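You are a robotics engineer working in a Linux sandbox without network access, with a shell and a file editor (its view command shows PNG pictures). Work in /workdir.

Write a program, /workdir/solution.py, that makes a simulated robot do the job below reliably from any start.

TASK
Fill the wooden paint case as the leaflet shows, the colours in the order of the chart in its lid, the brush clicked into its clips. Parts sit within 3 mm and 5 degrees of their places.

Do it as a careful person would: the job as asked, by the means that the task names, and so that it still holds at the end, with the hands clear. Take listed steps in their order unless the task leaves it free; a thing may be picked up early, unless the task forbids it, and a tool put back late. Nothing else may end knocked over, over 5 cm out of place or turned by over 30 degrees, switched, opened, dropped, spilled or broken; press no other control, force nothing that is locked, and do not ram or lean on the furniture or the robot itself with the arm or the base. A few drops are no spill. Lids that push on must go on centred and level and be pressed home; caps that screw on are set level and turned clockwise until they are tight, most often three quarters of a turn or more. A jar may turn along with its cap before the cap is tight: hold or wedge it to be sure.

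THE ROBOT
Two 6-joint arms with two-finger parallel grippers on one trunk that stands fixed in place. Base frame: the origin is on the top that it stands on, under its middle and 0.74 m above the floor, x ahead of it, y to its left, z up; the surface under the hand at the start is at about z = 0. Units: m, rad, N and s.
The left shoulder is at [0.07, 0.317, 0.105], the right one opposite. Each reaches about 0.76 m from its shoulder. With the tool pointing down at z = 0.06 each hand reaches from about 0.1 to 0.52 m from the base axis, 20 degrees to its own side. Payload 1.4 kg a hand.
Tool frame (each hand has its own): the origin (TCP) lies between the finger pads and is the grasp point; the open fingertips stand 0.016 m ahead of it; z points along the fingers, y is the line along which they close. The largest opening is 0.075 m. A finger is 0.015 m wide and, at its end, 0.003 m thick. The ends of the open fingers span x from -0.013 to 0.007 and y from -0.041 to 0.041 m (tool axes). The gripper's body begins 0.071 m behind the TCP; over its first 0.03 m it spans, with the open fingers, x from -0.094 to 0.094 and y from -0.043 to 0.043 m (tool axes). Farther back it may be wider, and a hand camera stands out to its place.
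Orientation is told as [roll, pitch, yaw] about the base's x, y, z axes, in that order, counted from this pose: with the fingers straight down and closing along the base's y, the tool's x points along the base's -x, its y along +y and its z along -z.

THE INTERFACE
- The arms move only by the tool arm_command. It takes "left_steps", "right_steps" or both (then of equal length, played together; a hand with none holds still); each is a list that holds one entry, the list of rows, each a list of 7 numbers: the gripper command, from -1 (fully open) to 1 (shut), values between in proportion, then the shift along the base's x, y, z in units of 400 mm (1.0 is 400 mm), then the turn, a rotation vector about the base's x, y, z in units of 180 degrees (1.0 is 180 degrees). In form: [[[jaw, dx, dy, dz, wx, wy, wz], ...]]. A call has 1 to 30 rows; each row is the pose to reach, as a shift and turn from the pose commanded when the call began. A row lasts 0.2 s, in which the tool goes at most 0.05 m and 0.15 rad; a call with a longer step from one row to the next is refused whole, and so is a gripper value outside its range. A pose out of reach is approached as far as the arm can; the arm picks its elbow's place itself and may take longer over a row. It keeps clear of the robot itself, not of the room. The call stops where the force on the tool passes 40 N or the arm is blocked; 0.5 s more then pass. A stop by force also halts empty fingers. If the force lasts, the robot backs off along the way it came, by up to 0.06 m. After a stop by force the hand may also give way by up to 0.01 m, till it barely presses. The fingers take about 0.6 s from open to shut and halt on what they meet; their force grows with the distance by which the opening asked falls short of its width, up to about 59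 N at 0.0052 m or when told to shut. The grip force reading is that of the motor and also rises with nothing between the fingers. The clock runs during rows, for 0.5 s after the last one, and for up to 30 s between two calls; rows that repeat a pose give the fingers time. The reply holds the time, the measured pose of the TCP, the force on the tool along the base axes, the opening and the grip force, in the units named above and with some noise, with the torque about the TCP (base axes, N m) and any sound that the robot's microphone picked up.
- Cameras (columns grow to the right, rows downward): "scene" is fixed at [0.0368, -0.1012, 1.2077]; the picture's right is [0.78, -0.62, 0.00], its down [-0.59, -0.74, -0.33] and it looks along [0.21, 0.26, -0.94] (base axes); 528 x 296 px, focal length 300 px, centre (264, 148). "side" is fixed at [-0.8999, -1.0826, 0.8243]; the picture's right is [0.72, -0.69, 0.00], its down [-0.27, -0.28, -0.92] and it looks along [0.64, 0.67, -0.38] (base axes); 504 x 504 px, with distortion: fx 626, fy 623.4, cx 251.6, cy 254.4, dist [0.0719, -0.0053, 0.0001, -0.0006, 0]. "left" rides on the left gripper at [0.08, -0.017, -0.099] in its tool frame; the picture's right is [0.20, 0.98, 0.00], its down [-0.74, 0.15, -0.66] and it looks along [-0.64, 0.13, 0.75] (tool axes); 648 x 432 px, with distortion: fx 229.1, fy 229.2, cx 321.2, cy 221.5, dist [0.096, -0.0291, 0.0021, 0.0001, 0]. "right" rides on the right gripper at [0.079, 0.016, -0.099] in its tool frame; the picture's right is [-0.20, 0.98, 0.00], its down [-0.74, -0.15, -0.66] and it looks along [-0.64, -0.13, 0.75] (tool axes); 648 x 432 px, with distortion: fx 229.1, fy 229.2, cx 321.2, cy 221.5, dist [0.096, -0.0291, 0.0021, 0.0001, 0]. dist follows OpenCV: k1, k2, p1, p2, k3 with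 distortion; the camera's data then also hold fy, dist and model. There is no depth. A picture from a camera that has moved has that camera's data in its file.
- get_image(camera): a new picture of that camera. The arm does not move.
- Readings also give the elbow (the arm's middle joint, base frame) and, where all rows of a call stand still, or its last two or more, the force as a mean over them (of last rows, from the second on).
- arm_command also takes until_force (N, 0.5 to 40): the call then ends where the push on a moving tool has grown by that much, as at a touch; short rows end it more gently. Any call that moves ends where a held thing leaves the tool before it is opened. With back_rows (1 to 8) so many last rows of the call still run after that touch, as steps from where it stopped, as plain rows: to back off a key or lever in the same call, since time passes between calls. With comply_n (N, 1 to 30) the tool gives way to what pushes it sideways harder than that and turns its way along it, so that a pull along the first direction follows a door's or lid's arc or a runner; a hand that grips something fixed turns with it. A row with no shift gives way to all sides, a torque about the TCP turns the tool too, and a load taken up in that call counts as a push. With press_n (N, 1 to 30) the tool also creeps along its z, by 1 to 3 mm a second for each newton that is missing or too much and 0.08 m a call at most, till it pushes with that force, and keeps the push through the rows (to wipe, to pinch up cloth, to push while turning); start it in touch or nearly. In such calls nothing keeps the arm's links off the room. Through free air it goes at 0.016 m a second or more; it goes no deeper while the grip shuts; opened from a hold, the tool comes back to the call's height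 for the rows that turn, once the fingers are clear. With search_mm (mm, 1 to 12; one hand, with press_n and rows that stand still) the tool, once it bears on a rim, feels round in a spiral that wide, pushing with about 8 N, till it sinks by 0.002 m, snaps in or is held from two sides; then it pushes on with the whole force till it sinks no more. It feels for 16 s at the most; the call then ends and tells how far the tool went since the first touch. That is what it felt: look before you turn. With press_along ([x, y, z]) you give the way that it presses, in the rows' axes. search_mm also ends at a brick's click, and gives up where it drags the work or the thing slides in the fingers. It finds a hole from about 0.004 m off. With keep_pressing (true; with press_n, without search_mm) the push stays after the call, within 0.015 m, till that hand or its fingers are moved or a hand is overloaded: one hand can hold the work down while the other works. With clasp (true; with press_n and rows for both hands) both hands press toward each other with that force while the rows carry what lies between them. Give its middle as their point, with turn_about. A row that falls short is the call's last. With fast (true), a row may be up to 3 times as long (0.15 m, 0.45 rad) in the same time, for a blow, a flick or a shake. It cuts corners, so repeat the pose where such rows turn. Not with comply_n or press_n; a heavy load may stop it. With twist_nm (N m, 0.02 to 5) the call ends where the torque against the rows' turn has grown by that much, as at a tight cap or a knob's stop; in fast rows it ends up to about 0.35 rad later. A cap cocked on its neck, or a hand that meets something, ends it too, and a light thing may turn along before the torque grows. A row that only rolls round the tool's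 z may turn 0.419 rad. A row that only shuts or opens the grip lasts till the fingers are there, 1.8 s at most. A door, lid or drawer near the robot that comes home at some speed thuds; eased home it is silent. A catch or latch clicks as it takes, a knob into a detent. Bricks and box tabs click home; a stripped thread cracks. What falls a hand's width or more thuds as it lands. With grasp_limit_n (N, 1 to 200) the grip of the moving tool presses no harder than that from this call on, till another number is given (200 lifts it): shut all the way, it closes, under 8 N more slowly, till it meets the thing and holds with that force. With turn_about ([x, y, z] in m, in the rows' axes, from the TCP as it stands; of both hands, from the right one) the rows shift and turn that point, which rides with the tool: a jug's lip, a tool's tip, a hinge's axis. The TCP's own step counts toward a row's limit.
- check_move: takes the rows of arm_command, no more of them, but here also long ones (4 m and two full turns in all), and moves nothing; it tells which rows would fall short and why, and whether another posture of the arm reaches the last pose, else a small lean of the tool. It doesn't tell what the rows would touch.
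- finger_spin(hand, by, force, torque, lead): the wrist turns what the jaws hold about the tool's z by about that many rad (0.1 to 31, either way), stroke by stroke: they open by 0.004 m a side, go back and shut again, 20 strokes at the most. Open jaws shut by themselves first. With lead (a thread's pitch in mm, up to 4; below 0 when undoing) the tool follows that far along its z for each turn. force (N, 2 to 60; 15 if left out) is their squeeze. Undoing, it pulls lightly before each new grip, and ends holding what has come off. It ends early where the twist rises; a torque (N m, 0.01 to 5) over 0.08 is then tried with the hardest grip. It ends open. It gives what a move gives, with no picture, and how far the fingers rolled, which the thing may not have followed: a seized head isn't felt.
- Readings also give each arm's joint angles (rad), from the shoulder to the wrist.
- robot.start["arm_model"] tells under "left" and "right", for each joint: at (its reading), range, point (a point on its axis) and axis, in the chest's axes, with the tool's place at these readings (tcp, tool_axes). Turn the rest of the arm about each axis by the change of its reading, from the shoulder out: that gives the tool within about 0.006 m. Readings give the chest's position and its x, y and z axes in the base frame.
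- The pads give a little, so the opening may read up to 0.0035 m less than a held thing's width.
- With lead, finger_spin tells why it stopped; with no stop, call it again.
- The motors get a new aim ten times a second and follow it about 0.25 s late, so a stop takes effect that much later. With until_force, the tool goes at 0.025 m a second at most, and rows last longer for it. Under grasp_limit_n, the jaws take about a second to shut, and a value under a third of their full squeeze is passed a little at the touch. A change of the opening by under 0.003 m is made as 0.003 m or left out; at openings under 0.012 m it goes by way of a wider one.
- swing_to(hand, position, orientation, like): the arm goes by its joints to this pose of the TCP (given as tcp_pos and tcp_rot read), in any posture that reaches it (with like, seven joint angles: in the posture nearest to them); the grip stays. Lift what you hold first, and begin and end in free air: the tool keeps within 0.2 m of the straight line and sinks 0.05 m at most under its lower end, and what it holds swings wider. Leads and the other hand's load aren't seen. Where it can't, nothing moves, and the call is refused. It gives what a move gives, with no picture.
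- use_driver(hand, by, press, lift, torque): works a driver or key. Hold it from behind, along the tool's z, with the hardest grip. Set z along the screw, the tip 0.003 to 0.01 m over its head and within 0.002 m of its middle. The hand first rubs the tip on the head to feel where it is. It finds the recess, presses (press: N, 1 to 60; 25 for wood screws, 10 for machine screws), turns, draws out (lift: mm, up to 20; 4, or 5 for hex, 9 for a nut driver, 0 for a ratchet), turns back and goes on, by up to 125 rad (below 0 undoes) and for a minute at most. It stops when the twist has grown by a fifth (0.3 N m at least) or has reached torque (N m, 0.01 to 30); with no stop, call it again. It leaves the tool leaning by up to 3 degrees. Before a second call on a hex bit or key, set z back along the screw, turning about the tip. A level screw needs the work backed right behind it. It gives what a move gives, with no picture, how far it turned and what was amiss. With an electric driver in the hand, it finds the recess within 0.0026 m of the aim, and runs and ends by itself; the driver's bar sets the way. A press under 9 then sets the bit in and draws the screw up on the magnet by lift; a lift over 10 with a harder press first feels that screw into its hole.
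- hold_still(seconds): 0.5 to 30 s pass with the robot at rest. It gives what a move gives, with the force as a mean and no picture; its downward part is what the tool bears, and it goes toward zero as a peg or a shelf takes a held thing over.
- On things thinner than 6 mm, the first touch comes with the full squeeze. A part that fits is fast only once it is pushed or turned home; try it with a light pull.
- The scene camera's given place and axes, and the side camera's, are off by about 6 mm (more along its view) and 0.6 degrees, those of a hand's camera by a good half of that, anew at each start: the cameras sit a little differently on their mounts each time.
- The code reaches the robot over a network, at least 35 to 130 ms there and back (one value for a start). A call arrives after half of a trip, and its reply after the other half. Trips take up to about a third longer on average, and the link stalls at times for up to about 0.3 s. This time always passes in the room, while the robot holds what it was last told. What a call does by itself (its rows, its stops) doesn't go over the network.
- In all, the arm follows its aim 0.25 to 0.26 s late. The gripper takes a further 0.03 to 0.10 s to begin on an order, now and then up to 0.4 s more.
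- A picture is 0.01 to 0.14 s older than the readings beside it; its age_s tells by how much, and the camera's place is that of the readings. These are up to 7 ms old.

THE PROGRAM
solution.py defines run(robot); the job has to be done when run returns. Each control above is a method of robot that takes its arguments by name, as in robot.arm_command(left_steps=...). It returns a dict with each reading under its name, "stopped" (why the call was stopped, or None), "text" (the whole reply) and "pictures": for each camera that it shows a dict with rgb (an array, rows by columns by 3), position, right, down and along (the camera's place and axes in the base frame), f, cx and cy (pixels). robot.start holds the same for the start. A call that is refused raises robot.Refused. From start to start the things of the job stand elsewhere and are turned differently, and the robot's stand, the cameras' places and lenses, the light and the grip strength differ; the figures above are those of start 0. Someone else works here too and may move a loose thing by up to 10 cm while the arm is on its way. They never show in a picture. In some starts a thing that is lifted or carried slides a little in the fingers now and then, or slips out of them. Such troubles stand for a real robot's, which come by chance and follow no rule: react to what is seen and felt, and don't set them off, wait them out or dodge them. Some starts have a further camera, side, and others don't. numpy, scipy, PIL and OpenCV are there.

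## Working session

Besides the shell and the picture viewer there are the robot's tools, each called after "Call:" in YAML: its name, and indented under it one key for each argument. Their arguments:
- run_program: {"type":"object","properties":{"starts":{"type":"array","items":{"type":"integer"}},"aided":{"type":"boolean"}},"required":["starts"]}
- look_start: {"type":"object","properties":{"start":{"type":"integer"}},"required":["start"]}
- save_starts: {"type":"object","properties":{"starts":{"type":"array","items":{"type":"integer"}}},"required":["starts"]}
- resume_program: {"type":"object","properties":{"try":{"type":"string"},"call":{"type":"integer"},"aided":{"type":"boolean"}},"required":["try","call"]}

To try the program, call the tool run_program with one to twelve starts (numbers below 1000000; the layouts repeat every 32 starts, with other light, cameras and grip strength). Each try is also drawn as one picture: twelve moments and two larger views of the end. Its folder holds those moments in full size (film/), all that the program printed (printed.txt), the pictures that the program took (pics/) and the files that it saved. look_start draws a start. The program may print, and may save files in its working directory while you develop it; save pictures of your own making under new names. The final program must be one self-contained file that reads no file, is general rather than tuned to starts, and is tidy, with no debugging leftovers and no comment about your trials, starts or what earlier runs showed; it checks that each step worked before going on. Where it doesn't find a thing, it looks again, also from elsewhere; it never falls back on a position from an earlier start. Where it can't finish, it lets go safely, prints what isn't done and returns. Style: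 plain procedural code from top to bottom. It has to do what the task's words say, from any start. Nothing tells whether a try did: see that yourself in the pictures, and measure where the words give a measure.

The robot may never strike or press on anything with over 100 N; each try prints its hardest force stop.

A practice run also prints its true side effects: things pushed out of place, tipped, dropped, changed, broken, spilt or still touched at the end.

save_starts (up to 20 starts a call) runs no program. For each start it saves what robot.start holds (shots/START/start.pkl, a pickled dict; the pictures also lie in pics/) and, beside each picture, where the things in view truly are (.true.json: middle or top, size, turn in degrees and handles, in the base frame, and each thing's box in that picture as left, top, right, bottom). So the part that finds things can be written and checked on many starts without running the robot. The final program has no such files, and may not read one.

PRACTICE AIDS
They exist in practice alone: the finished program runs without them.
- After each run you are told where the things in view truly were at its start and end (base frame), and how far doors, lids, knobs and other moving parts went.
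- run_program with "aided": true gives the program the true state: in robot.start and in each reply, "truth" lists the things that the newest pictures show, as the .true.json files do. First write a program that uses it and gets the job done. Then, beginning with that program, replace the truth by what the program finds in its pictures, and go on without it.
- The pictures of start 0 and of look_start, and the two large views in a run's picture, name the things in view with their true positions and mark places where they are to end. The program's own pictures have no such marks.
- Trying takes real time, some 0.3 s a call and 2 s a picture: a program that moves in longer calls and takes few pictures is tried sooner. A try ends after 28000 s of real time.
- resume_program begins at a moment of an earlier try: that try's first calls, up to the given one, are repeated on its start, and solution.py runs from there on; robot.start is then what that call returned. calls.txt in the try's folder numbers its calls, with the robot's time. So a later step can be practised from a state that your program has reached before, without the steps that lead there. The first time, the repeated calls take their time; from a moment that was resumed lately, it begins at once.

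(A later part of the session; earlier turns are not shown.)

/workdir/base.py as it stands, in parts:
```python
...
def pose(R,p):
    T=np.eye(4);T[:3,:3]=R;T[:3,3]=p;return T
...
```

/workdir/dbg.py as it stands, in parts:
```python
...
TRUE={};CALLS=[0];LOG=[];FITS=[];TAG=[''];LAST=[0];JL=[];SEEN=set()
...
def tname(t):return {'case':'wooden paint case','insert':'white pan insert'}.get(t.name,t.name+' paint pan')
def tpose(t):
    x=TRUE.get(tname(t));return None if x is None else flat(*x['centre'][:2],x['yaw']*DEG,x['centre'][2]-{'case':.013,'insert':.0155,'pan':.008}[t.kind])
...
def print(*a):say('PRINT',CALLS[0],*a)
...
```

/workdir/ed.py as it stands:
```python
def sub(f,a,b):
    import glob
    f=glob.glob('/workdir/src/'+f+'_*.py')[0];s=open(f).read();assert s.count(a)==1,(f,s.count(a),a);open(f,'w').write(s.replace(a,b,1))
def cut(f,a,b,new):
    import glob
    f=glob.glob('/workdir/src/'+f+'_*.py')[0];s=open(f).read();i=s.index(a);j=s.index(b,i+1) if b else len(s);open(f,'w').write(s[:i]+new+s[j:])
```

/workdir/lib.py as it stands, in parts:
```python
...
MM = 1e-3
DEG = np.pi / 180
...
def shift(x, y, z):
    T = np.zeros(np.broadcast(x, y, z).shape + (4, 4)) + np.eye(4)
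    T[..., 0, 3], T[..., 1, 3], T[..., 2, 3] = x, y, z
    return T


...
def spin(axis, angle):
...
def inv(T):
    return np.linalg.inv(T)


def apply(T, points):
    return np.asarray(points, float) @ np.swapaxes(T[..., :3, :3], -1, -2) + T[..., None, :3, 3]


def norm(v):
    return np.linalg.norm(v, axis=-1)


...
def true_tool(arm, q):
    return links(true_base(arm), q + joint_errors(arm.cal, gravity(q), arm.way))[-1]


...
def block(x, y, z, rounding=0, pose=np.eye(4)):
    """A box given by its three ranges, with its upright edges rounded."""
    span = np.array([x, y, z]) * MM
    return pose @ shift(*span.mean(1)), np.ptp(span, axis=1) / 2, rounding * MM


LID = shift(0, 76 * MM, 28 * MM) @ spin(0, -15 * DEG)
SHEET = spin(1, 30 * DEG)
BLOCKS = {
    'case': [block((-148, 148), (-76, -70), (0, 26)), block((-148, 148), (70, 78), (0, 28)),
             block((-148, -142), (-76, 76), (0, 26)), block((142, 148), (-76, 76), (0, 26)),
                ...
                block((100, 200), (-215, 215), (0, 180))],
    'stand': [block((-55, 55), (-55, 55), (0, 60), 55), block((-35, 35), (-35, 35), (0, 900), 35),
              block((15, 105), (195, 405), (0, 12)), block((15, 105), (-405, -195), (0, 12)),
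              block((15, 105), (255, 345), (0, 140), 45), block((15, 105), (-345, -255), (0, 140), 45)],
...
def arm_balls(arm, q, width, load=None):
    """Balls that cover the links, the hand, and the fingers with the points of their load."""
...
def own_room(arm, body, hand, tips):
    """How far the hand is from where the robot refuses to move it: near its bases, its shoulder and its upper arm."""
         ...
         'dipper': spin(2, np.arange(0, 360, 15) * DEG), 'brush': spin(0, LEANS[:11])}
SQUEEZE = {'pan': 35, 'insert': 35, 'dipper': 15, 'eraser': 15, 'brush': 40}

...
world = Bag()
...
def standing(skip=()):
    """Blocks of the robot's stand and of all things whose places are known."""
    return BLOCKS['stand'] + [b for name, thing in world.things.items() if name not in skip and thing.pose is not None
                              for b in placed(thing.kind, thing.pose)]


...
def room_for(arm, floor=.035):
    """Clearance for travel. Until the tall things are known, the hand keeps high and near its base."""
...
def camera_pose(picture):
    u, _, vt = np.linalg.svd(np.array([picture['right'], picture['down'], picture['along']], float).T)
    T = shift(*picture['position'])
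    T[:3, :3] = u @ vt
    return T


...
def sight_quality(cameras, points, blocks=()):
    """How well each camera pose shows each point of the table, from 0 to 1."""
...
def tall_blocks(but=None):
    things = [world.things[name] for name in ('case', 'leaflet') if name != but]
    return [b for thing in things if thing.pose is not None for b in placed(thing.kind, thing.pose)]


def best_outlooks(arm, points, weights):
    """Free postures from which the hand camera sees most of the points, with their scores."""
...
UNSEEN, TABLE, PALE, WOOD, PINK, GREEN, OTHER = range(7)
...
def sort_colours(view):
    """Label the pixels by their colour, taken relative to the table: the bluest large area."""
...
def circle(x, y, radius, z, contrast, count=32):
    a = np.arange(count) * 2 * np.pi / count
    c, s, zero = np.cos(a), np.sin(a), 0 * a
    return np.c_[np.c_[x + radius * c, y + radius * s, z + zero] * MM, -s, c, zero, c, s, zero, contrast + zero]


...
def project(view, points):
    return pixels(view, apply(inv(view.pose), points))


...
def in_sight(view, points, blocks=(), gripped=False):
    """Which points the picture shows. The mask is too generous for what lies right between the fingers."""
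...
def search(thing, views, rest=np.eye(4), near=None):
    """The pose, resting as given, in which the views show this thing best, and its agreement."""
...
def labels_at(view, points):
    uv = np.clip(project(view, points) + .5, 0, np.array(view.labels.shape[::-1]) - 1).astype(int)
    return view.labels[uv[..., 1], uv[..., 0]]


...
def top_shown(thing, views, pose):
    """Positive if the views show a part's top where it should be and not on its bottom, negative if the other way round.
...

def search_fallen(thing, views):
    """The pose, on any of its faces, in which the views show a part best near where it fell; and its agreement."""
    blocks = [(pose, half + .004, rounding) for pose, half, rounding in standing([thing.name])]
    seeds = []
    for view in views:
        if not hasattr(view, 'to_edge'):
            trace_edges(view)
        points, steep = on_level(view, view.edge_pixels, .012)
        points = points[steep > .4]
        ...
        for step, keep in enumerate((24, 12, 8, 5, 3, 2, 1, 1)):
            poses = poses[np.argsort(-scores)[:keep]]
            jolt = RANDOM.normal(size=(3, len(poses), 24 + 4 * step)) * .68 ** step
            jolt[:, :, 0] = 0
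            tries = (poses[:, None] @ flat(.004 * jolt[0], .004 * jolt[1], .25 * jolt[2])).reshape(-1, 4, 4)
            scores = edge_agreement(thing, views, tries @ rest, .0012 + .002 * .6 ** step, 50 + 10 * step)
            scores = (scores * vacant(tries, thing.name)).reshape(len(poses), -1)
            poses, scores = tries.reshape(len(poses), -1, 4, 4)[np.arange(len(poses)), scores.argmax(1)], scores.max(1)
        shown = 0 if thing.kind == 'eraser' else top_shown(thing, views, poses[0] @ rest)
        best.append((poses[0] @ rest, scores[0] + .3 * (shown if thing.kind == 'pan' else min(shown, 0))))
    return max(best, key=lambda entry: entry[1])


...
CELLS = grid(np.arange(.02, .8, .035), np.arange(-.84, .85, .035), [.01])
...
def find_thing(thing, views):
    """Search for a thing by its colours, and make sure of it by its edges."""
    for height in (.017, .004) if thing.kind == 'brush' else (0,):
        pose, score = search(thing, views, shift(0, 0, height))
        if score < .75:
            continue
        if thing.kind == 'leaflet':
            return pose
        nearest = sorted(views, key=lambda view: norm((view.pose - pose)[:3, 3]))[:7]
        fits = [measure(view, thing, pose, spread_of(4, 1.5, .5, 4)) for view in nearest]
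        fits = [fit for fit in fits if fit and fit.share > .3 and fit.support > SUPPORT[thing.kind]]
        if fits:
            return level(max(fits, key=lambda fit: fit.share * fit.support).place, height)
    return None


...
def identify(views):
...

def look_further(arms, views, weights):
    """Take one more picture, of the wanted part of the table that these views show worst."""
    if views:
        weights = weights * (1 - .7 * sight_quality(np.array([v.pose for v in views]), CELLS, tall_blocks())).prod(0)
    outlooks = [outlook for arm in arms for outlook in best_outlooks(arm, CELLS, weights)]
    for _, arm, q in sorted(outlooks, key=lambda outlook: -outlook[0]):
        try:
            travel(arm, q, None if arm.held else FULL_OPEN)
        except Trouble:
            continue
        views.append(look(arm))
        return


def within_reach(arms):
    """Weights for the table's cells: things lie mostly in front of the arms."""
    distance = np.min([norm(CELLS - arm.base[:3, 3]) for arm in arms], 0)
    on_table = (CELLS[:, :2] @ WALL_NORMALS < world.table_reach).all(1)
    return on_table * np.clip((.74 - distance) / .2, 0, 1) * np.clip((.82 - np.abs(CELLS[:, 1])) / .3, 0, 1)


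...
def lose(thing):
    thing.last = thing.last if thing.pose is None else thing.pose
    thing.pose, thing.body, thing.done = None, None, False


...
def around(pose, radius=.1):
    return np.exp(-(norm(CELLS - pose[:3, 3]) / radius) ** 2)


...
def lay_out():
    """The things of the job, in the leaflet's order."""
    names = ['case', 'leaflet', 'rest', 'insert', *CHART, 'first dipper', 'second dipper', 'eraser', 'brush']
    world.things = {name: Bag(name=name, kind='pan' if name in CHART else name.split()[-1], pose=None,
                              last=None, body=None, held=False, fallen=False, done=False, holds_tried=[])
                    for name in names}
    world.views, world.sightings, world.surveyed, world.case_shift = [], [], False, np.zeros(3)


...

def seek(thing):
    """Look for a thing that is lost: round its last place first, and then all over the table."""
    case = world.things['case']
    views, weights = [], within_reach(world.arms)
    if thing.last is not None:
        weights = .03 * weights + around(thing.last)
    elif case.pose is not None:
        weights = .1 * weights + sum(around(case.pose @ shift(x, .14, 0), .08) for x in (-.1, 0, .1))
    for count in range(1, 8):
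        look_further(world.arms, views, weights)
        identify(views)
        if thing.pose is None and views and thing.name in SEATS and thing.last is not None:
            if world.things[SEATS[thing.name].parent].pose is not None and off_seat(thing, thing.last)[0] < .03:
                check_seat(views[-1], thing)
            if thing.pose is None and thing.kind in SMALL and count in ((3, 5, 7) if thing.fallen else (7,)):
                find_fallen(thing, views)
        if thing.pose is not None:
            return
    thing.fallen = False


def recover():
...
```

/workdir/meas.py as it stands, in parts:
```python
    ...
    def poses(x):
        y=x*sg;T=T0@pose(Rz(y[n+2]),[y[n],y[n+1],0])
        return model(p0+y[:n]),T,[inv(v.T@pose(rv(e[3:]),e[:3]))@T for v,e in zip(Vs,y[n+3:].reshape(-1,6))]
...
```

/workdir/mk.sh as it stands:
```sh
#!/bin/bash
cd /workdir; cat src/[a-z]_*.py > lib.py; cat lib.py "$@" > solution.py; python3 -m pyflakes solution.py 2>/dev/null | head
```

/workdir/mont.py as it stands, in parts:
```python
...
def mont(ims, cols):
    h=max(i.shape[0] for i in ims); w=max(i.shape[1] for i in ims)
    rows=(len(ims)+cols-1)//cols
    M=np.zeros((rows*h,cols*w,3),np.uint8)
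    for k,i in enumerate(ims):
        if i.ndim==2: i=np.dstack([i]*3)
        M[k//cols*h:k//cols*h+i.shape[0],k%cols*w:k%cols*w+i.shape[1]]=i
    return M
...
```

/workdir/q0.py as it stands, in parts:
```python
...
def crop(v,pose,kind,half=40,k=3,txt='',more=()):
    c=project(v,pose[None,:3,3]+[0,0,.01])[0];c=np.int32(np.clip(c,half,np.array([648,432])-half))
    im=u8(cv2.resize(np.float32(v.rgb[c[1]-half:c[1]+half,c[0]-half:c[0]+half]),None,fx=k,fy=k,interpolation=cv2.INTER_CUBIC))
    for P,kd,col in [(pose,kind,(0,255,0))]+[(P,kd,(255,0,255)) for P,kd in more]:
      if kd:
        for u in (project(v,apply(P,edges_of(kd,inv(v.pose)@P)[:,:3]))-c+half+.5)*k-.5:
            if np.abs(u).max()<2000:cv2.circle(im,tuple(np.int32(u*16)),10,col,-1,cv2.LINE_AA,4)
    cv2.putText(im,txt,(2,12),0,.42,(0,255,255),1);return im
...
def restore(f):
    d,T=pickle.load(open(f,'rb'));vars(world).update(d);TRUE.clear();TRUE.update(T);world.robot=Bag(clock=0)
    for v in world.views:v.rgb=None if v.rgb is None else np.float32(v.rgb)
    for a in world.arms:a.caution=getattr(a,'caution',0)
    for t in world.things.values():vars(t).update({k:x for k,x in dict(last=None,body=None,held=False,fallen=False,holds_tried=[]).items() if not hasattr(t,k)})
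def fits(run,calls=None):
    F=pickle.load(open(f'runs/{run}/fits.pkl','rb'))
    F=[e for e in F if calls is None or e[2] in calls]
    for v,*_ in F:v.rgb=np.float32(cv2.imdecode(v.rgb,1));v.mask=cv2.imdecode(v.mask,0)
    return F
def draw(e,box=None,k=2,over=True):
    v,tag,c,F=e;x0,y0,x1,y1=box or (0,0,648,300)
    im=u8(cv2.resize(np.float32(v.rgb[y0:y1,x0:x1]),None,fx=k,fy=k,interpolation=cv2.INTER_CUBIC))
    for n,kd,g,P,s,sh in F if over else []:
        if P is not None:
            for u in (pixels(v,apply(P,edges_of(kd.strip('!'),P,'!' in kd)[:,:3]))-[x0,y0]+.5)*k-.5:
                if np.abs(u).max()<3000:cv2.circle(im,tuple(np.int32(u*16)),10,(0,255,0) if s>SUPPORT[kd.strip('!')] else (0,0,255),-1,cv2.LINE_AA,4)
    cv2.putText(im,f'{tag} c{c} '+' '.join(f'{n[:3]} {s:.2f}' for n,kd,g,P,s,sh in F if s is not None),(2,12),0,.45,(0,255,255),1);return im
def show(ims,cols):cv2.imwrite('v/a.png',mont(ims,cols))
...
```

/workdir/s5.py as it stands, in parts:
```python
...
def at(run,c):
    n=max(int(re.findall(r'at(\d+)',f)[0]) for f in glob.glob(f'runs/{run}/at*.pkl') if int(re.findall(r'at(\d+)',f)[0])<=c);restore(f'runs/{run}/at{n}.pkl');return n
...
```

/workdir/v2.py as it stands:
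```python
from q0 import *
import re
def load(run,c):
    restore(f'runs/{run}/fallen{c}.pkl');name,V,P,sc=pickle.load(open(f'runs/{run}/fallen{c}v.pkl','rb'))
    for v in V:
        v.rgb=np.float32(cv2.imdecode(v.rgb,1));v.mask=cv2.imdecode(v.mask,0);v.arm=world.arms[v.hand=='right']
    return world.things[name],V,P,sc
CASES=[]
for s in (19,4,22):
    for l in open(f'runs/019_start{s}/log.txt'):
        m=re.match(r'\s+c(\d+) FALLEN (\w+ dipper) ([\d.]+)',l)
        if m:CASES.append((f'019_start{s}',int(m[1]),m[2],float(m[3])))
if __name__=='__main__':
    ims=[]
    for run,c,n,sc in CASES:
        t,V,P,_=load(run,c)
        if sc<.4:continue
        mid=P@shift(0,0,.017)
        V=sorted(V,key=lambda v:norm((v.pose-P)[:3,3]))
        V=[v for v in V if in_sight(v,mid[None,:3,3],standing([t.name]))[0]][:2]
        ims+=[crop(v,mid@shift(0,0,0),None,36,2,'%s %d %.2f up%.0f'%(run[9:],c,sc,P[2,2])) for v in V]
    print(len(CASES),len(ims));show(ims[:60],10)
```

```bash
cd /workdir; cat > v10.py <<'E'
from s5 import *
ims=[]
for run,c in(('019_start9',759),('020_start47',576),('020_start47',644),('020_start47',691),('020_start47',734),('020_start48',525),('020_start55',598),('020_start44',461)):
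    L=open(f'runs/{run}/log.txt').read().split('\n');k=[i for i,l in enumerate(L) if l.startswith('PRINT %d '%c)][0]
    j=max(i for i in range(k) if ' call ' in L[i]);JL=pickle.load(open(f'runs/{run}/joints.pkl','rb'))
    print(run,L[j][:70],'w',[round(x[6]*1e3,1) for x in JL if c-4<=x[0]<c],[l.strip()[:60] for l in L[j:k] if 'load' in l])
    F=fits(run,range(c-12,c));ims.append(draw(F[-1],(220,60,430,240),1.7,True))
show(ims,4)
import collections;W=collections.defaultdict(list)
for d in glob.glob('runs/020_*'):
    n=None
    for l in open(d+'/log.txt'):
        if ' call ' in l:n=l.split(' call ')[0].split()[-1];first=True
        m=re.search(r'load .* w([\d.]+)',l)
        if m and n=='dipper' and first:W[d[9:]].append(float(m[1]));first=False
print(dict(W))
E
python3 v10.py | cut -c1-330
```

```text
019_start9 first dipper call 751 ('right', 1.0, 'w', 40, 'lean', 16, '', '') 1.2s w [49.2, 49.2, 38.4] []
020_start47 first dipper call 566 ('right', 1.1, 'w', 40, 'lean', -16, '', '') 1.2 w [48.0, 48.0, 39.2] []
020_start47 first dipper call 635 ('right', 3.2, 'w', 40, 'lean', 32, 'FALLEN', 'v w [48.0, 39.4, 39.4] ['c643 load [0.79, 0.79]  [0.8 -0.3 1.0 0.1 0.5 0.1] w39.4 F [']
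020_start47 second dipper call 680 ('left', 0.2, 'w', 40, 'lean', 0, '', '') 0.8s w [48.0, 38.9, 38.9] ['c690 load [0.7, 0.7]  [-0.7 -0.5 0.4 0.7 -0.3 0.0] w38.9 F [']
020_start47 second dipper call 723 ('left', 0.2, 'w', 40, 'lean', 0, '', '') 1.5s w [48.0, 48.0, 39.2] []
020_start48 first dipper call 516 ('right', 1.7, 'w', 40, 'lean', -32, '', '') 1.1 w [49.0, 49.0, 38.4] []
020_start55 second dipper call 588 ('right', 4.0, 'w', 40, 'lean', -48, '', '') 1. w [47.4, 39.1, 39.1] ['c597 load [0.47, 0.44]  [-0.4 0.1 0.3 -0.5 2.2 0.5] w39.1 F ']
020_start44 black call 448 ('right', 4.3, 'w', 36, 'lean', -40, '', '') 0.2s w [44.0, 44.0, 44.0, 35.0] []
{'start42': [39.1, 39.3], 'start43': [39.2, 39.2], 'start46': [38.8, 39.5], 'start49': [38.7, 39.0], 'start52': [39.2, 39.2], 'start48': [39.1, 39.1, 38.4], 'start50': [39.6, 39.3], 'start55': [39.3, 39.1, 39.1], 'start40': [39.3, 38.7], 'start53': [38.4, 39.1], 'start47': [38.9, 39.4, 39.4, 39.4, 38.9, 38.9, 39.4], 'start44': [
```

View /workdir/v/a.png

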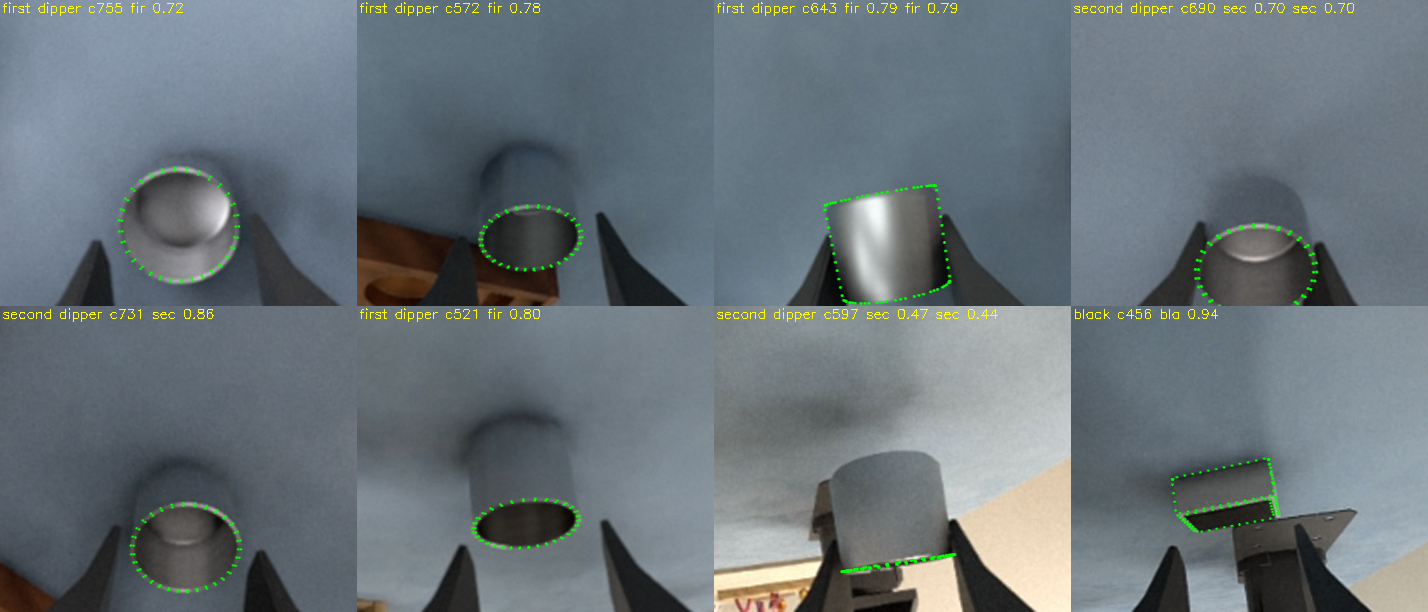

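```bash
cd /workdir; grep -n "leant" runs/0{19,20}_*/log.txt | cut -c1-260; grep -A8 "^second dipper call 716" runs/020_start40/log.txt | cut -c1-200; cat > v11.py <<'E'
from s5 import *
at('020_start40',718);JL=pickle.load(open('runs/020_start40/joints.pkl','rb'))
for j in JL:
    if 712<=j[0]<=724:print(j[0],j[1],j[2].round(2).tolist(),(j[3]).round(2).tolist(),(true_tool(world.arms[j[1]=='right'],j[3])[:3,3]*1e3).round())
for n in('case','second dipper'):print((world.things[n].pose[:3,3]*1e3).round())
E
python3 v11.py; sed -n 712,722p runs/020_start40/calls.txt | cut -c1-200
```

```text
runs/020_start40/log.txt:275:   !! 718 None ["left hand out of reach, approached as far as the arm can: row 23 (row 23: the arm would meet the robot's body; short by 0.006 m and 0.017 rad)", 'the left forearm leant on something, up to 7 N', 'le
second dipper call 716 ('left', 1.3, 'w', 40, 'lean', 24, '', '') 0.4s
   !! 718 None ["left hand out of reach, approached as far as the arm can: row 23 (row 23: the arm would meet the robot's body; short by 0.006 m and 0.017 rad)", 'the left forearm leant on something, 
PRINT 718 the left arm fell short
second dipper call 720 ('left', 1.6, 'w', 40, 'lean', -24, '', '') 0.4s
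   c722 loc second dipper (0.73, 1.0) [2.4 -0.1 0.3 -0.4 0.1 -0.0] 
   c725 loc second dipper (0.59, 1.0) [-0.4 -0.0 0.0 -0.3 -0.1 -0.0] 
   c730 load [0.67, 0.66]  [-0.3 0.4 0.7 -0.2 -1.2 0.0] w38.7 F [0.5 -0.2 -1.3]
   c733 load [0.64, 0.62]  [0.2 0.3 -0.1 0.1 -1.0 -0.1] w38.7 F [0.0 0.5 0.2]
   c733 loc case (0.87, 0.41) [-0.3 -0.5 -0.6 -0.0 -0.2 -0.1] rel [3.0 -0.1 34.6 -0.4 -10.8 -0.3]
713 left [-1.0, 0.82, 0.98, 0.71, 0.02, -0.14] [-1.01, 0.82, 0.99, 0.71, 0.01, -0.14] [ 361. -168.   46.]
714 left [-1.0, 0.82, 0.98, 0.71, 0.02, -0.14] [-1.01, 0.82, 0.99, 0.71, 0.01, -0.14] [ 361. -168.   46.]
715 left [-1.02, 0.74, 1.0, 0.73, -0.01, -0.15] [-1.02, 0.74, 1.01, 0.72, -0.0, -0.15] [ 356. -167.   82.]
720 left [-2.15, -0.21, 1.78, 1.4, -0.2, 0.54] [-2.15, -0.21, 1.78, 1.4, -0.2, 0.54] [ -2.  91. 181.]
721 left [-1.51, -0.41, 2.33, 1.25, 0.45, 1.75] [-1.51, -0.41, 2.33, 1.25, 0.45, 1.75] [ 38. 138.  69.]
723 left [-1.56, -0.4, 2.39, 1.15, 0.45, 1.69] [-1.56, -0.4, 2.39, 1.15, 0.45, 1.68] [ 32. 134.  53.]
724 left [-1.56, -0.41, 2.4, 1.16, 0.46, 1.69] [-1.57, -0.41, 2.4, 1.16, 0.46, 1.69] [ 30. 136.  54.]
[339. -60.  -0.]
[ 20. 141.   0.]
712 1747.7 s get_image
713 1748.9 s arm_command
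714 1750.3 s arm_command
715 1752.2 s arm_command
716 1752.2 s get_image
717 1765.3 s arm_command
718 1770.4 s arm_command
719 1771.2 s swing_to
720 1772.6 s arm_command
721 1776.8 s arm_command
722 1776.9 s get_image
```

```bash
cd /workdir; cat src/a_geom.py
```

```text
"""Fill the paint case: insert, pans in the chart's order, dippers, eraser, brush.

The arms read their own pose only roughly, so the program first looks over the table
with both hand cameras and calibrates the arms on what it sees. Each part is then
picked up, lined up over its place by sight, lowered, let go and checked.
Lengths are in metres, except in the tables marked as millimetres.
"""
from types import SimpleNamespace as Bag

import cv2
import numpy as np
from scipy.optimize import linear_sum_assignment
from scipy.sparse.csgraph import dijkstra
from scipy.spatial import ConvexHull
from scipy.spatial.transform import Rotation

MM = 1e-3
DEG = np.pi / 180
RANDOM = np.random.default_rng(0)


# ---------------------------------------------------------------- poses (4 x 4, also in stacks)

def motion(d):
    """Pose from a shift and a rotation vector."""
    d = np.asarray(d, float)
    T = np.zeros(d.shape[:-1] + (4, 4))
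    T[..., :3, :3] = Rotation.from_rotvec(d[..., 3:].reshape(-1, 3)).as_matrix().reshape(d.shape[:-1] + (3, 3))
    T[..., :3, 3] = d[..., :3]
    T[..., 3, 3] = 1
    return T


def twist(T):
    """Shift and rotation vector of a pose."""
    turn = Rotation.from_matrix(T[..., :3, :3].reshape(-1, 3, 3)).as_rotvec()
    return np.concatenate([T[..., :3, 3], turn.reshape(T.shape[:-2] + (3,))], -1)


def shift(x, y, z):
    T = np.zeros(np.broadcast(x, y, z).shape + (4, 4)) + np.eye(4)
    T[..., 0, 3], T[..., 1, 3], T[..., 2, 3] = x, y, z
    return T


def along(way, distance):
    return shift(*np.moveaxis(way * distance, -1, 0))


def spin(axis, angle):
    T = np.zeros(np.shape(angle) + (4, 4)) + np.eye(4)
    i, j = (axis + 1) % 3, (axis + 2) % 3
    T[..., i, i] = T[..., j, j] = np.cos(angle)
    T[..., j, i] = np.sin(angle)
    T[..., i, j] = -T[..., j, i]
    return T


def flat(x, y, yaw, z=0.):
    return shift(x, y, z) @ spin(2, yaw)


def heading(T):
    return np.arctan2(T[..., 1, 0], T[..., 0, 0])


def tilt_of(T):
    return np.arccos(np.clip(T[..., 2, 2], -1, 1))


def level(pose, z=0.):
    return flat(pose[0, 3], pose[1, 3], heading(pose), z)


def settled(pose):
    """A pose that is all but level on one of its faces is made so."""
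    axis = pose[:3, np.abs(pose[2, :3]).argmax()]
    error = np.cross(axis * np.sign(axis[2]), [0, 0, 1])
    return pose @ motion(np.r_[0, 0, 0, error @ pose[:3, :3]]) if norm(error) < 4 * DEG else pose


def inv(T):
    return np.linalg.inv(T)


def apply(T, points):
    return np.asarray(points, float) @ np.swapaxes(T[..., :3, :3], -1, -2) + T[..., None, :3, 3]


def norm(v):
    return np.linalg.norm(v, axis=-1)


def grid(*axes):
    return np.stack(np.meshgrid(*axes, indexing='ij'), -1).reshape(-1, len(axes))


# ---------------------------------------------------------------- the arms

DOWN = spin(1, np.pi)
FLANGE = shift(-.044, 0, -.1663) @ DOWN
JOINTS = [(shift(0, 0, .105), 2, 1), (shift(.02, 0, 0), 1, 1), (shift(0, 0, .264) @ spin(1, -np.pi / 2), 1, 1),
          (shift(.245, 0, .06) @ spin(1, -np.pi / 2), 1, 1), (shift(0, 0, -.074), 0, -1), (np.eye(4), 2, -1)]
LOWER = np.array([-2.5, -1.45, .5, -1.5, -1.3, -2.03])
UPPER = np.array([2.5, 2., 3., 1.52, 1.3, 2.03])
MASSES = [(1, [0, 0, .132], 1.3), (2, [.1225, 0, .03], .9), (3, [0, 0, 0], .4), (5, [0, 0, -.056], .9)]
STIFFNESS = np.array([80, 80, 80, 10, 10, 10])
FRICTION = np.array([.1, .28, .2, .15, .2, .1]) * DEG
FULL_OPEN = .075


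def links(base, q):
    """Frames of the six links and of the tool."""
    frames = [base]
    for k, (offset, axis, sign) in enumerate(JOINTS):
        frames.append(frames[-1] @ offset @ spin(axis, sign * q[..., k]))
    return frames[1:] + [frames[-1] @ FLANGE]


def joints_for(base, tool):
    """Joint angles that give a tool pose. Out of reach, the elbow comes out past its limit and the rest as near as can be."""
    wrist = inv(base @ JOINTS[0][0]) @ tool @ inv(FLANGE)
    yaw = np.arctan2(wrist[..., 1, 3], wrist[..., 0, 3])
    M = spin(2, -yaw) @ wrist
    pitch = np.arctan2(M[..., 0, 2], M[..., 2, 2])
    x, z = M[..., 0, 3] + .074 * np.sin(pitch) - .02, M[..., 2, 3] + .074 * np.cos(pitch)
    upper, fore = .264, np.hypot(.245, .06)
    bend = np.arccos(np.clip((x * x + z * z - upper ** 2 - fore ** 2) / (2 * upper * fore), -1, 1))
    crook = np.arctan2(.06, .245)
    elbow, bend = bend + crook, np.maximum(bend, LOWER[2] - .01 - crook)
    shoulder = np.arctan2(x, z) - np.arctan2(fore * np.sin(bend), upper + fore * np.cos(bend))
    return np.stack([yaw, shoulder, elbow, pitch + np.pi - shoulder - bend - crook,
                     np.arcsin(np.clip(M[..., 1, 2], -1, 1)), -np.arctan2(M[..., 1, 0], M[..., 1, 1])], -1)


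def gravity(q):
    """Torque of the arm's own weight about each joint."""
    frames = links(np.eye(4), q)
    torque = np.zeros(q.shape)
    for link, centre, mass in MASSES:
        c = apply(frames[link], [centre])[..., 0, :]
        for k in range(link + 1):
            _, axis, sign = JOINTS[k]
            torque[..., k] -= 9.81 * mass * sign * np.cross(frames[k][..., :3, axis], c - frames[k][..., :3, 3])[..., 2]
    return torque


def give(q, force):
    """How far the soft joints have to be commanded on for the finger pads to push with this force."""
    frames = links(np.eye(4), q)
    pads = apply(frames[-1], [[0, 0, .012]])[0]
    return np.array([sign * np.cross(pads - frame[:3, 3], force) @ frame[:3, axis]
                     for frame, (_, axis, sign) in zip(frames, JOINTS)]) / STIFFNESS


# An arm's calibration: joint offsets, joint flex, joint play, place of the base, place of the camera.
CALIBRATION_SPREAD = np.r_[[.03] * 6, [.006] * 6, [.002] * 6, .001, .001, .003, .02, .02, 1e-4, [.004] * 3, [.005] * 3]


def joint_errors(cal, torque, way):
    """By how much the joints truly stand off their readings; way is the base joint's last direction."""
    side = np.tanh(torque / .05)
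    side[..., 0] = way
    return cal[..., :6] + cal[..., 6:12] * torque + cal[..., 12:18] * side


def true_base(arm):
    return arm.base @ motion(arm.cal[18:24])


def true_tool(arm, q):
    return links(true_base(arm), q + joint_errors(arm.cal, gravity(q), arm.way))[-1]


def readings_for(arm, tool):
    """Joint readings at which the tool truly has this pose."""
    q = joints_for(true_base(arm), tool)
    return q - joint_errors(arm.cal, gravity(q - arm.cal[:6]), arm.way)
```

```bash
cd /workdir; cat > v11.py <<'E'
from s5 import *
at('020_start40',718);arm=world.arms[0]
q=np.array([[-2.15,-0.21,1.78,1.4,-0.2,0.54]])
b,h,t=arm_balls(arm,q,np.array([.048]))
for nm,B in(('body',b[0]),('hand',h[0]),('tips',t[0])):
    d=norm(B[:,:2])-B[:,3];i=d.argmin();print(nm,i,(B[i]*1e3).round(),'to axis',(d[i]*1e3).round())
print(room_for(arm)(q),own_room(arm,b,h,t))
E
python3 v11.py; ls runs/020_start40/film runs/020_start40/pics | head -20; python3 -c "
import cv2;im=cv2.imread('start0/pics/000_side.png');cv2.imwrite('v/a.png',cv2.resize(im,None,fx=1.6,fy=1.6))"
```

```text
body 11 [-102.   53.  343.   43.] to axis 72.0
hand 15 [-26.  63. 262.  10.] to axis 58.0
tips 197 [-18.  50. 240.   3.] to axis 51.0
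[0.] [0.1]
runs/020_start40/film:
00_0s.png
01_60s.png
02_125s.png
03_217s.png
04_367s.png
05_577s.png
06_954s.png
07_1178s.png
08_1452s.png
09_1792s.png
10_2219s.png
11_2705s.png

runs/020_start40/pics:
000_left.json
000_left.png
000_right.json
000_right.png
000_scene.json
```

View /workdir/v/a.png

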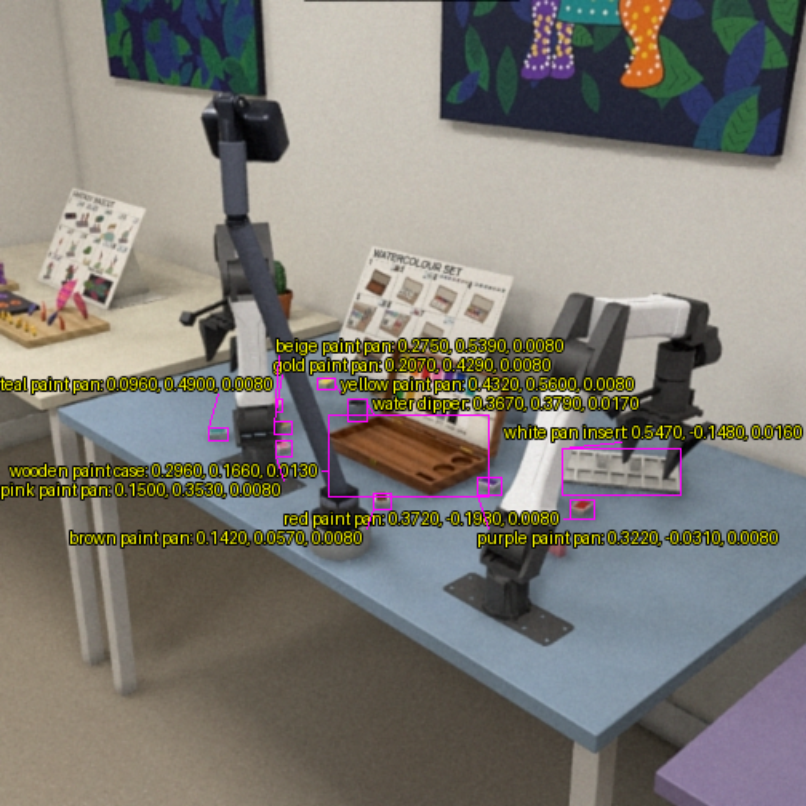

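```bash
cd /workdir; cat > v12.py <<'E'
from q0 import *
st=pickle.load(open('shots/0/start.pkl','rb'));p=st['pictures']['side'];C=camera_pose(p)
for nm,uv in dict(foot=(340,545),neck=(335,490),knee=(235,222),head=(245,130),headL=(203,120),headR=(290,140),edgeL=(268,340),edgeR=(293,340)).items():
    r=cv2.undistortPoints(((np.array(uv)/1.6-[p['cx'],p['cy']])/[p['f'],p.get('fy',p['f'])]).reshape(1,1,2),np.eye(3),np.array(p.get('dist',np.zeros(5))))[0,0];r=C[:3,:3]@np.r_[r,1]
    print(nm,((C[:3,3]-r*C[1,3]/r[1])*1e3).round())
ims=[]
for d in sorted(glob.glob('shots/*'),key=lambda d:int(d[6:])):
    st=pickle.load(open(d+'/start.pkl','rb'))
    if 'side' in st['pictures'] and len(ims)<12:
        p=st['pictures']['side'];v=Bag(pose=camera_pose(p),focal=np.array([p['f'],p.get('fy',p['f'])]),centre=np.array([p['cx'],p['cy']]),lens=np.array(p.get('dist',np.zeros(5))))
        im=np.ascontiguousarray(p['rgb'][...,::-1])
        for u in project(v,np.linspace([0,0,.08],[-.21,0,.62],12)):cv2.circle(im,tuple(np.int32(u)),2,(0,0,255),-1)
        ims.append(cv2.resize(im,(300,300)))
cv2.imwrite('v/a.png',mont(ims,6))
E
python3 v12.py
```

```text
foot [-1.  0. -2.]
neck [ -8.   0. 100.]
knee [-161.    0.  546.]
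head [-137.    0.  658.]
headL [-197.    0.  675.]
headR [-66.   0. 640.]
edgeL [-120.    0.  375.]
edgeR [-77.   0. 365.]
```

View /workdir/v/a.png

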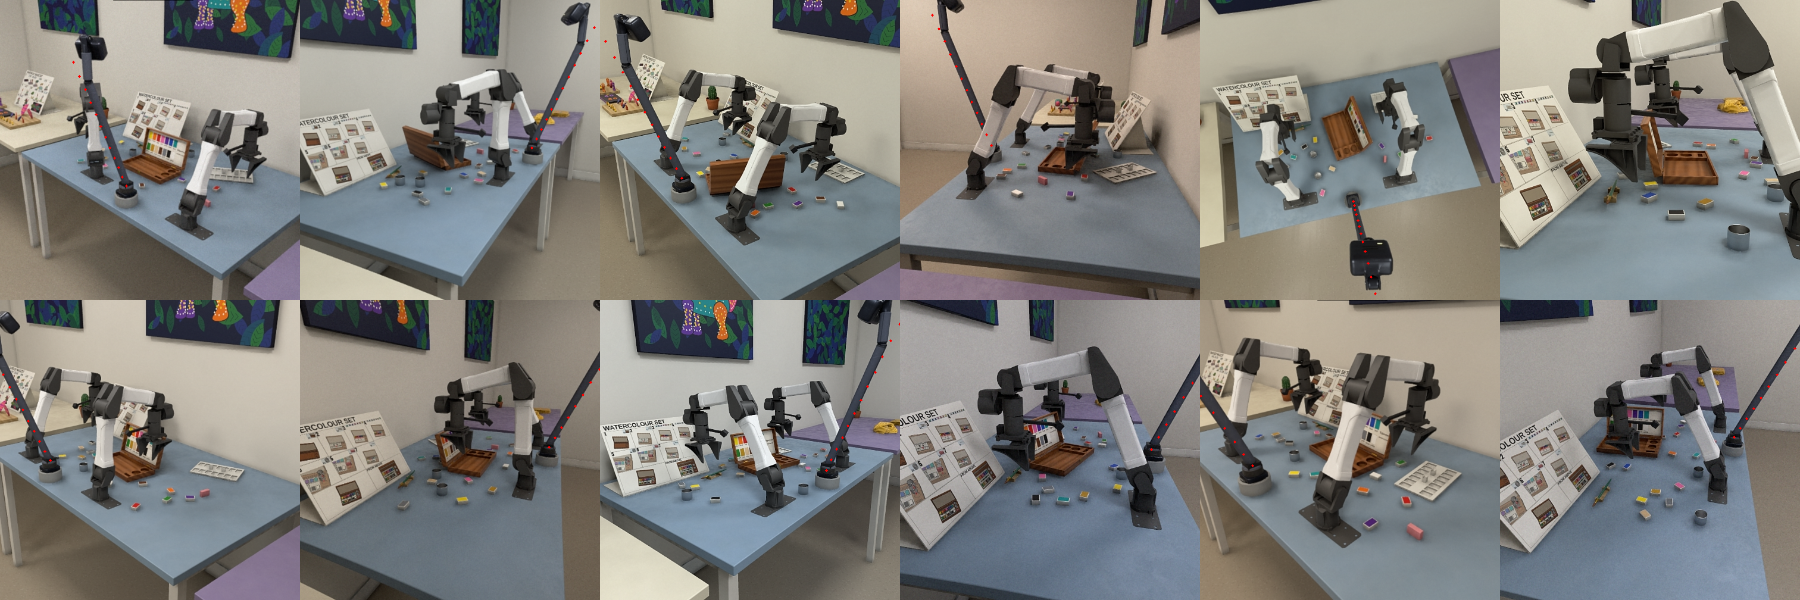

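```bash
cd /workdir; cat > e_.py <<'E'
from ed import *
sub('b','''    'stand': [block((-55, 55), (-55, 55), (0, 60), 55), block((-35, 35), (-35, 35), (0, 900), 35),
''','''    'stand': [block((-55, 55), (-55, 55), (0, 60), 55), block((-38, 38), (-38, 38), (0, 125), 38),
              block((-35, 35), (-35, 35), (0, 520), 35, MAST), block((-220, -50), (-80, 80), (530, 750)),
''')
sub('b','''SHEET = spin(1, 30 * DEG)
''','''SHEET = spin(1, 30 * DEG)
MAST = shift(0, 0, 75 * MM) @ spin(1, -19 * DEG)
''')
sub('c',"'dipper': 15, 'eraser': 15","'dipper': 30, 'eraser': 20")
sub('h','''        if score < .75:
''','''        if score < {'dipper': .85, 'eraser': .82, 'brush': .7}.get(thing.kind, .75):
''')
sub('h','''def look_further(arms, views, weights):
    """Take one more picture, of the wanted part of the table that these views show worst."""
    if views:
        weights = weights * (1 - .7 * sight_quality(np.array([v.pose for v in views]), CELLS, tall_blocks())).prod(0)
    outlooks = [outlook for arm in arms for outlook in best_outlooks(arm, CELLS, weights)]
''','''def unseen(views):
    """How badly these views show each cell of the table."""
    return (1 - .7 * sight_quality(np.reshape([view.pose for view in views], (-1, 4, 4)), CELLS, tall_blocks())).prod(0)


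def look_further(arms, views, weights):
    """Take one more picture, of the wanted part of the table that these views show worst."""
    weights = weights * unseen(views)
    outlooks = [outlook for arm in arms for outlook in best_outlooks(arm, CELLS, weights)]
''')
sub('h','''    thing.pose, thing.body, thing.done = None, None, False
''','''    thing.pose, thing.body, thing.done, thing.unseen = None, None, False, 1
''')
sub('z','''last=None, body=None, held=False, fallen=False, done=False, holds_tried=[])''','''last=None, body=None, held=False, fallen=False, done=False, unseen=1, holds_tried=[])''')
cut('z','def seek','    for count in range','''def seek(thing):
    """Look for a thing that is lost: round its last place first, then behind the lid and all over the table."""
    case = world.things['case']
    views, weights = [], .03 * within_reach(world.arms)
    if thing.last is not None:
        weights = weights + around(thing.last)
    if case.pose is not None and not thing.fallen:
        weights = weights + .15 * sum(around(case.pose @ shift(x, .14, 0), .08) for x in (-.1, 0, .1))
''')
sub('z','''        look_further(world.arms, views, weights)
        identify(views)''','''        look_further(world.arms, views, weights * thing.unseen)
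        identify(views)''')
sub('z','''            return
    thing.fallen = False
''','''            return
    thing.fallen, thing.unseen = False, np.sqrt(thing.unseen) * unseen(views)
''')
sub('g','''        shown = 0 if thing.kind == 'eraser' else top_shown(thing, views, poses[0] @ rest)
''','''        shown = (pink_shown if thing.kind == 'eraser' else top_shown)(thing, views, poses[0] @ rest)
''')
sub('g','''def search_fallen(''','''def pink_shown(thing, views, pose):
    """Positive if most of the views show the eraser's colour at its middle."""
    middle = apply(pose, [[0, 0, .013]])
    votes = [labels_at(view, middle)[0] == PINK for view in views if in_sight(view, middle, standing([thing.name]))[0]]
    return 2 * np.sum(votes) / (len(votes) + .5) - 1


def search_fallen(''')
E
python3 e_.py; ./mk.sh; sed -i "s/holds_tried=\[\]).items()/holds_tried=[],unseen=1).items()/" q0.py; cat > v4.py <<'E'
from v2 import *
o=[]
for run in ('019_start19','019_start4','019_start22','020_start40'):
  for l in open(f'runs/{run}/log.txt'):
    m=re.match(r'\s+c(\d+) FALLEN eraser ([\d.]+)',l)
    if m:
        t,V,P,sc=load(run,int(m[1]))
        for v in V:sort_colours(v)
        Q,s=search_fallen(t,V);o.append('%s/%s %.2f>%.2f'%(run[9:],m[1],sc,s))
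print('; '.join(o));print(unseen([]).shape)
ims=[]
for run in ('019_start19','019_start4','019_start22'):
  seen=set()
  for l in open(f'runs/{run}/log.txt'):
    m=re.match(r'\s+c(\d+) FALLEN (green|gold) ',l)
    if m and m[2] not in seen:
        seen.add(m[2]);t,V,P,sc=load(run,int(m[1]));x=TRUE[tname(t)];c=tpose(world.things['case']);loc=apply(inv(c),[x['centre']]);print(run,m[1],m[2],(loc*1e3).round(),x.get('tilt'),'last',((inv(world.things['case'].pose)@t.last)[:3,3]*1e3).round())
        M=world.things['case'].pose@shift(*loc[0])@shift(0,0,-.01)
        ims+=[crop(v,M,None,45,2,'%s %s'%(run[9:],m[2])) for v in V[:3]]
show(ims,9)
E
python3 v4.py
```

```text
19/681 0.54>0.54; 19/688 0.59>0.59; 19/696 0.57>0.58; 4/774 0.66>0.66; 4/798 0.64>0.63; 22/698 0.61>0.62; 22/721 0.67>0.67; 40/765 0.50>0.11; 40/798 0.41>0.17; 40/810 0.38>0.07; 40/817 0.42>0.15; 40/829 0.47>0.17; 40/850 0.41>0.11; 40/875 0.42>0.12; 40/967 0.40>0.07; 40/973 0.36>0.08; 40/979 0.38>0.02; 40/1003 0.42>0.11
(1127,)
019_start19 774 green [[-118.  -14.   28.]] 90 last [-135.  -12.   51.]
019_start19 932 gold [[-94. -55.  29.]] 143 last [-109.  -37.   79.]
019_start4 906 green [[-87. -37.  26.]] 104 last [-138.  -53.   78.]
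019_start4 1050 gold [[-119.  -28.   26.]] 93 last [-105.  -60.  107.]
019_start22 768 green [[-124.  -58.   28.]] 31 last [-114.  -63.   50.]
019_start22 933 gold [[-98. -27.  28.]] 76 last [-129.  -58.   83.]
```

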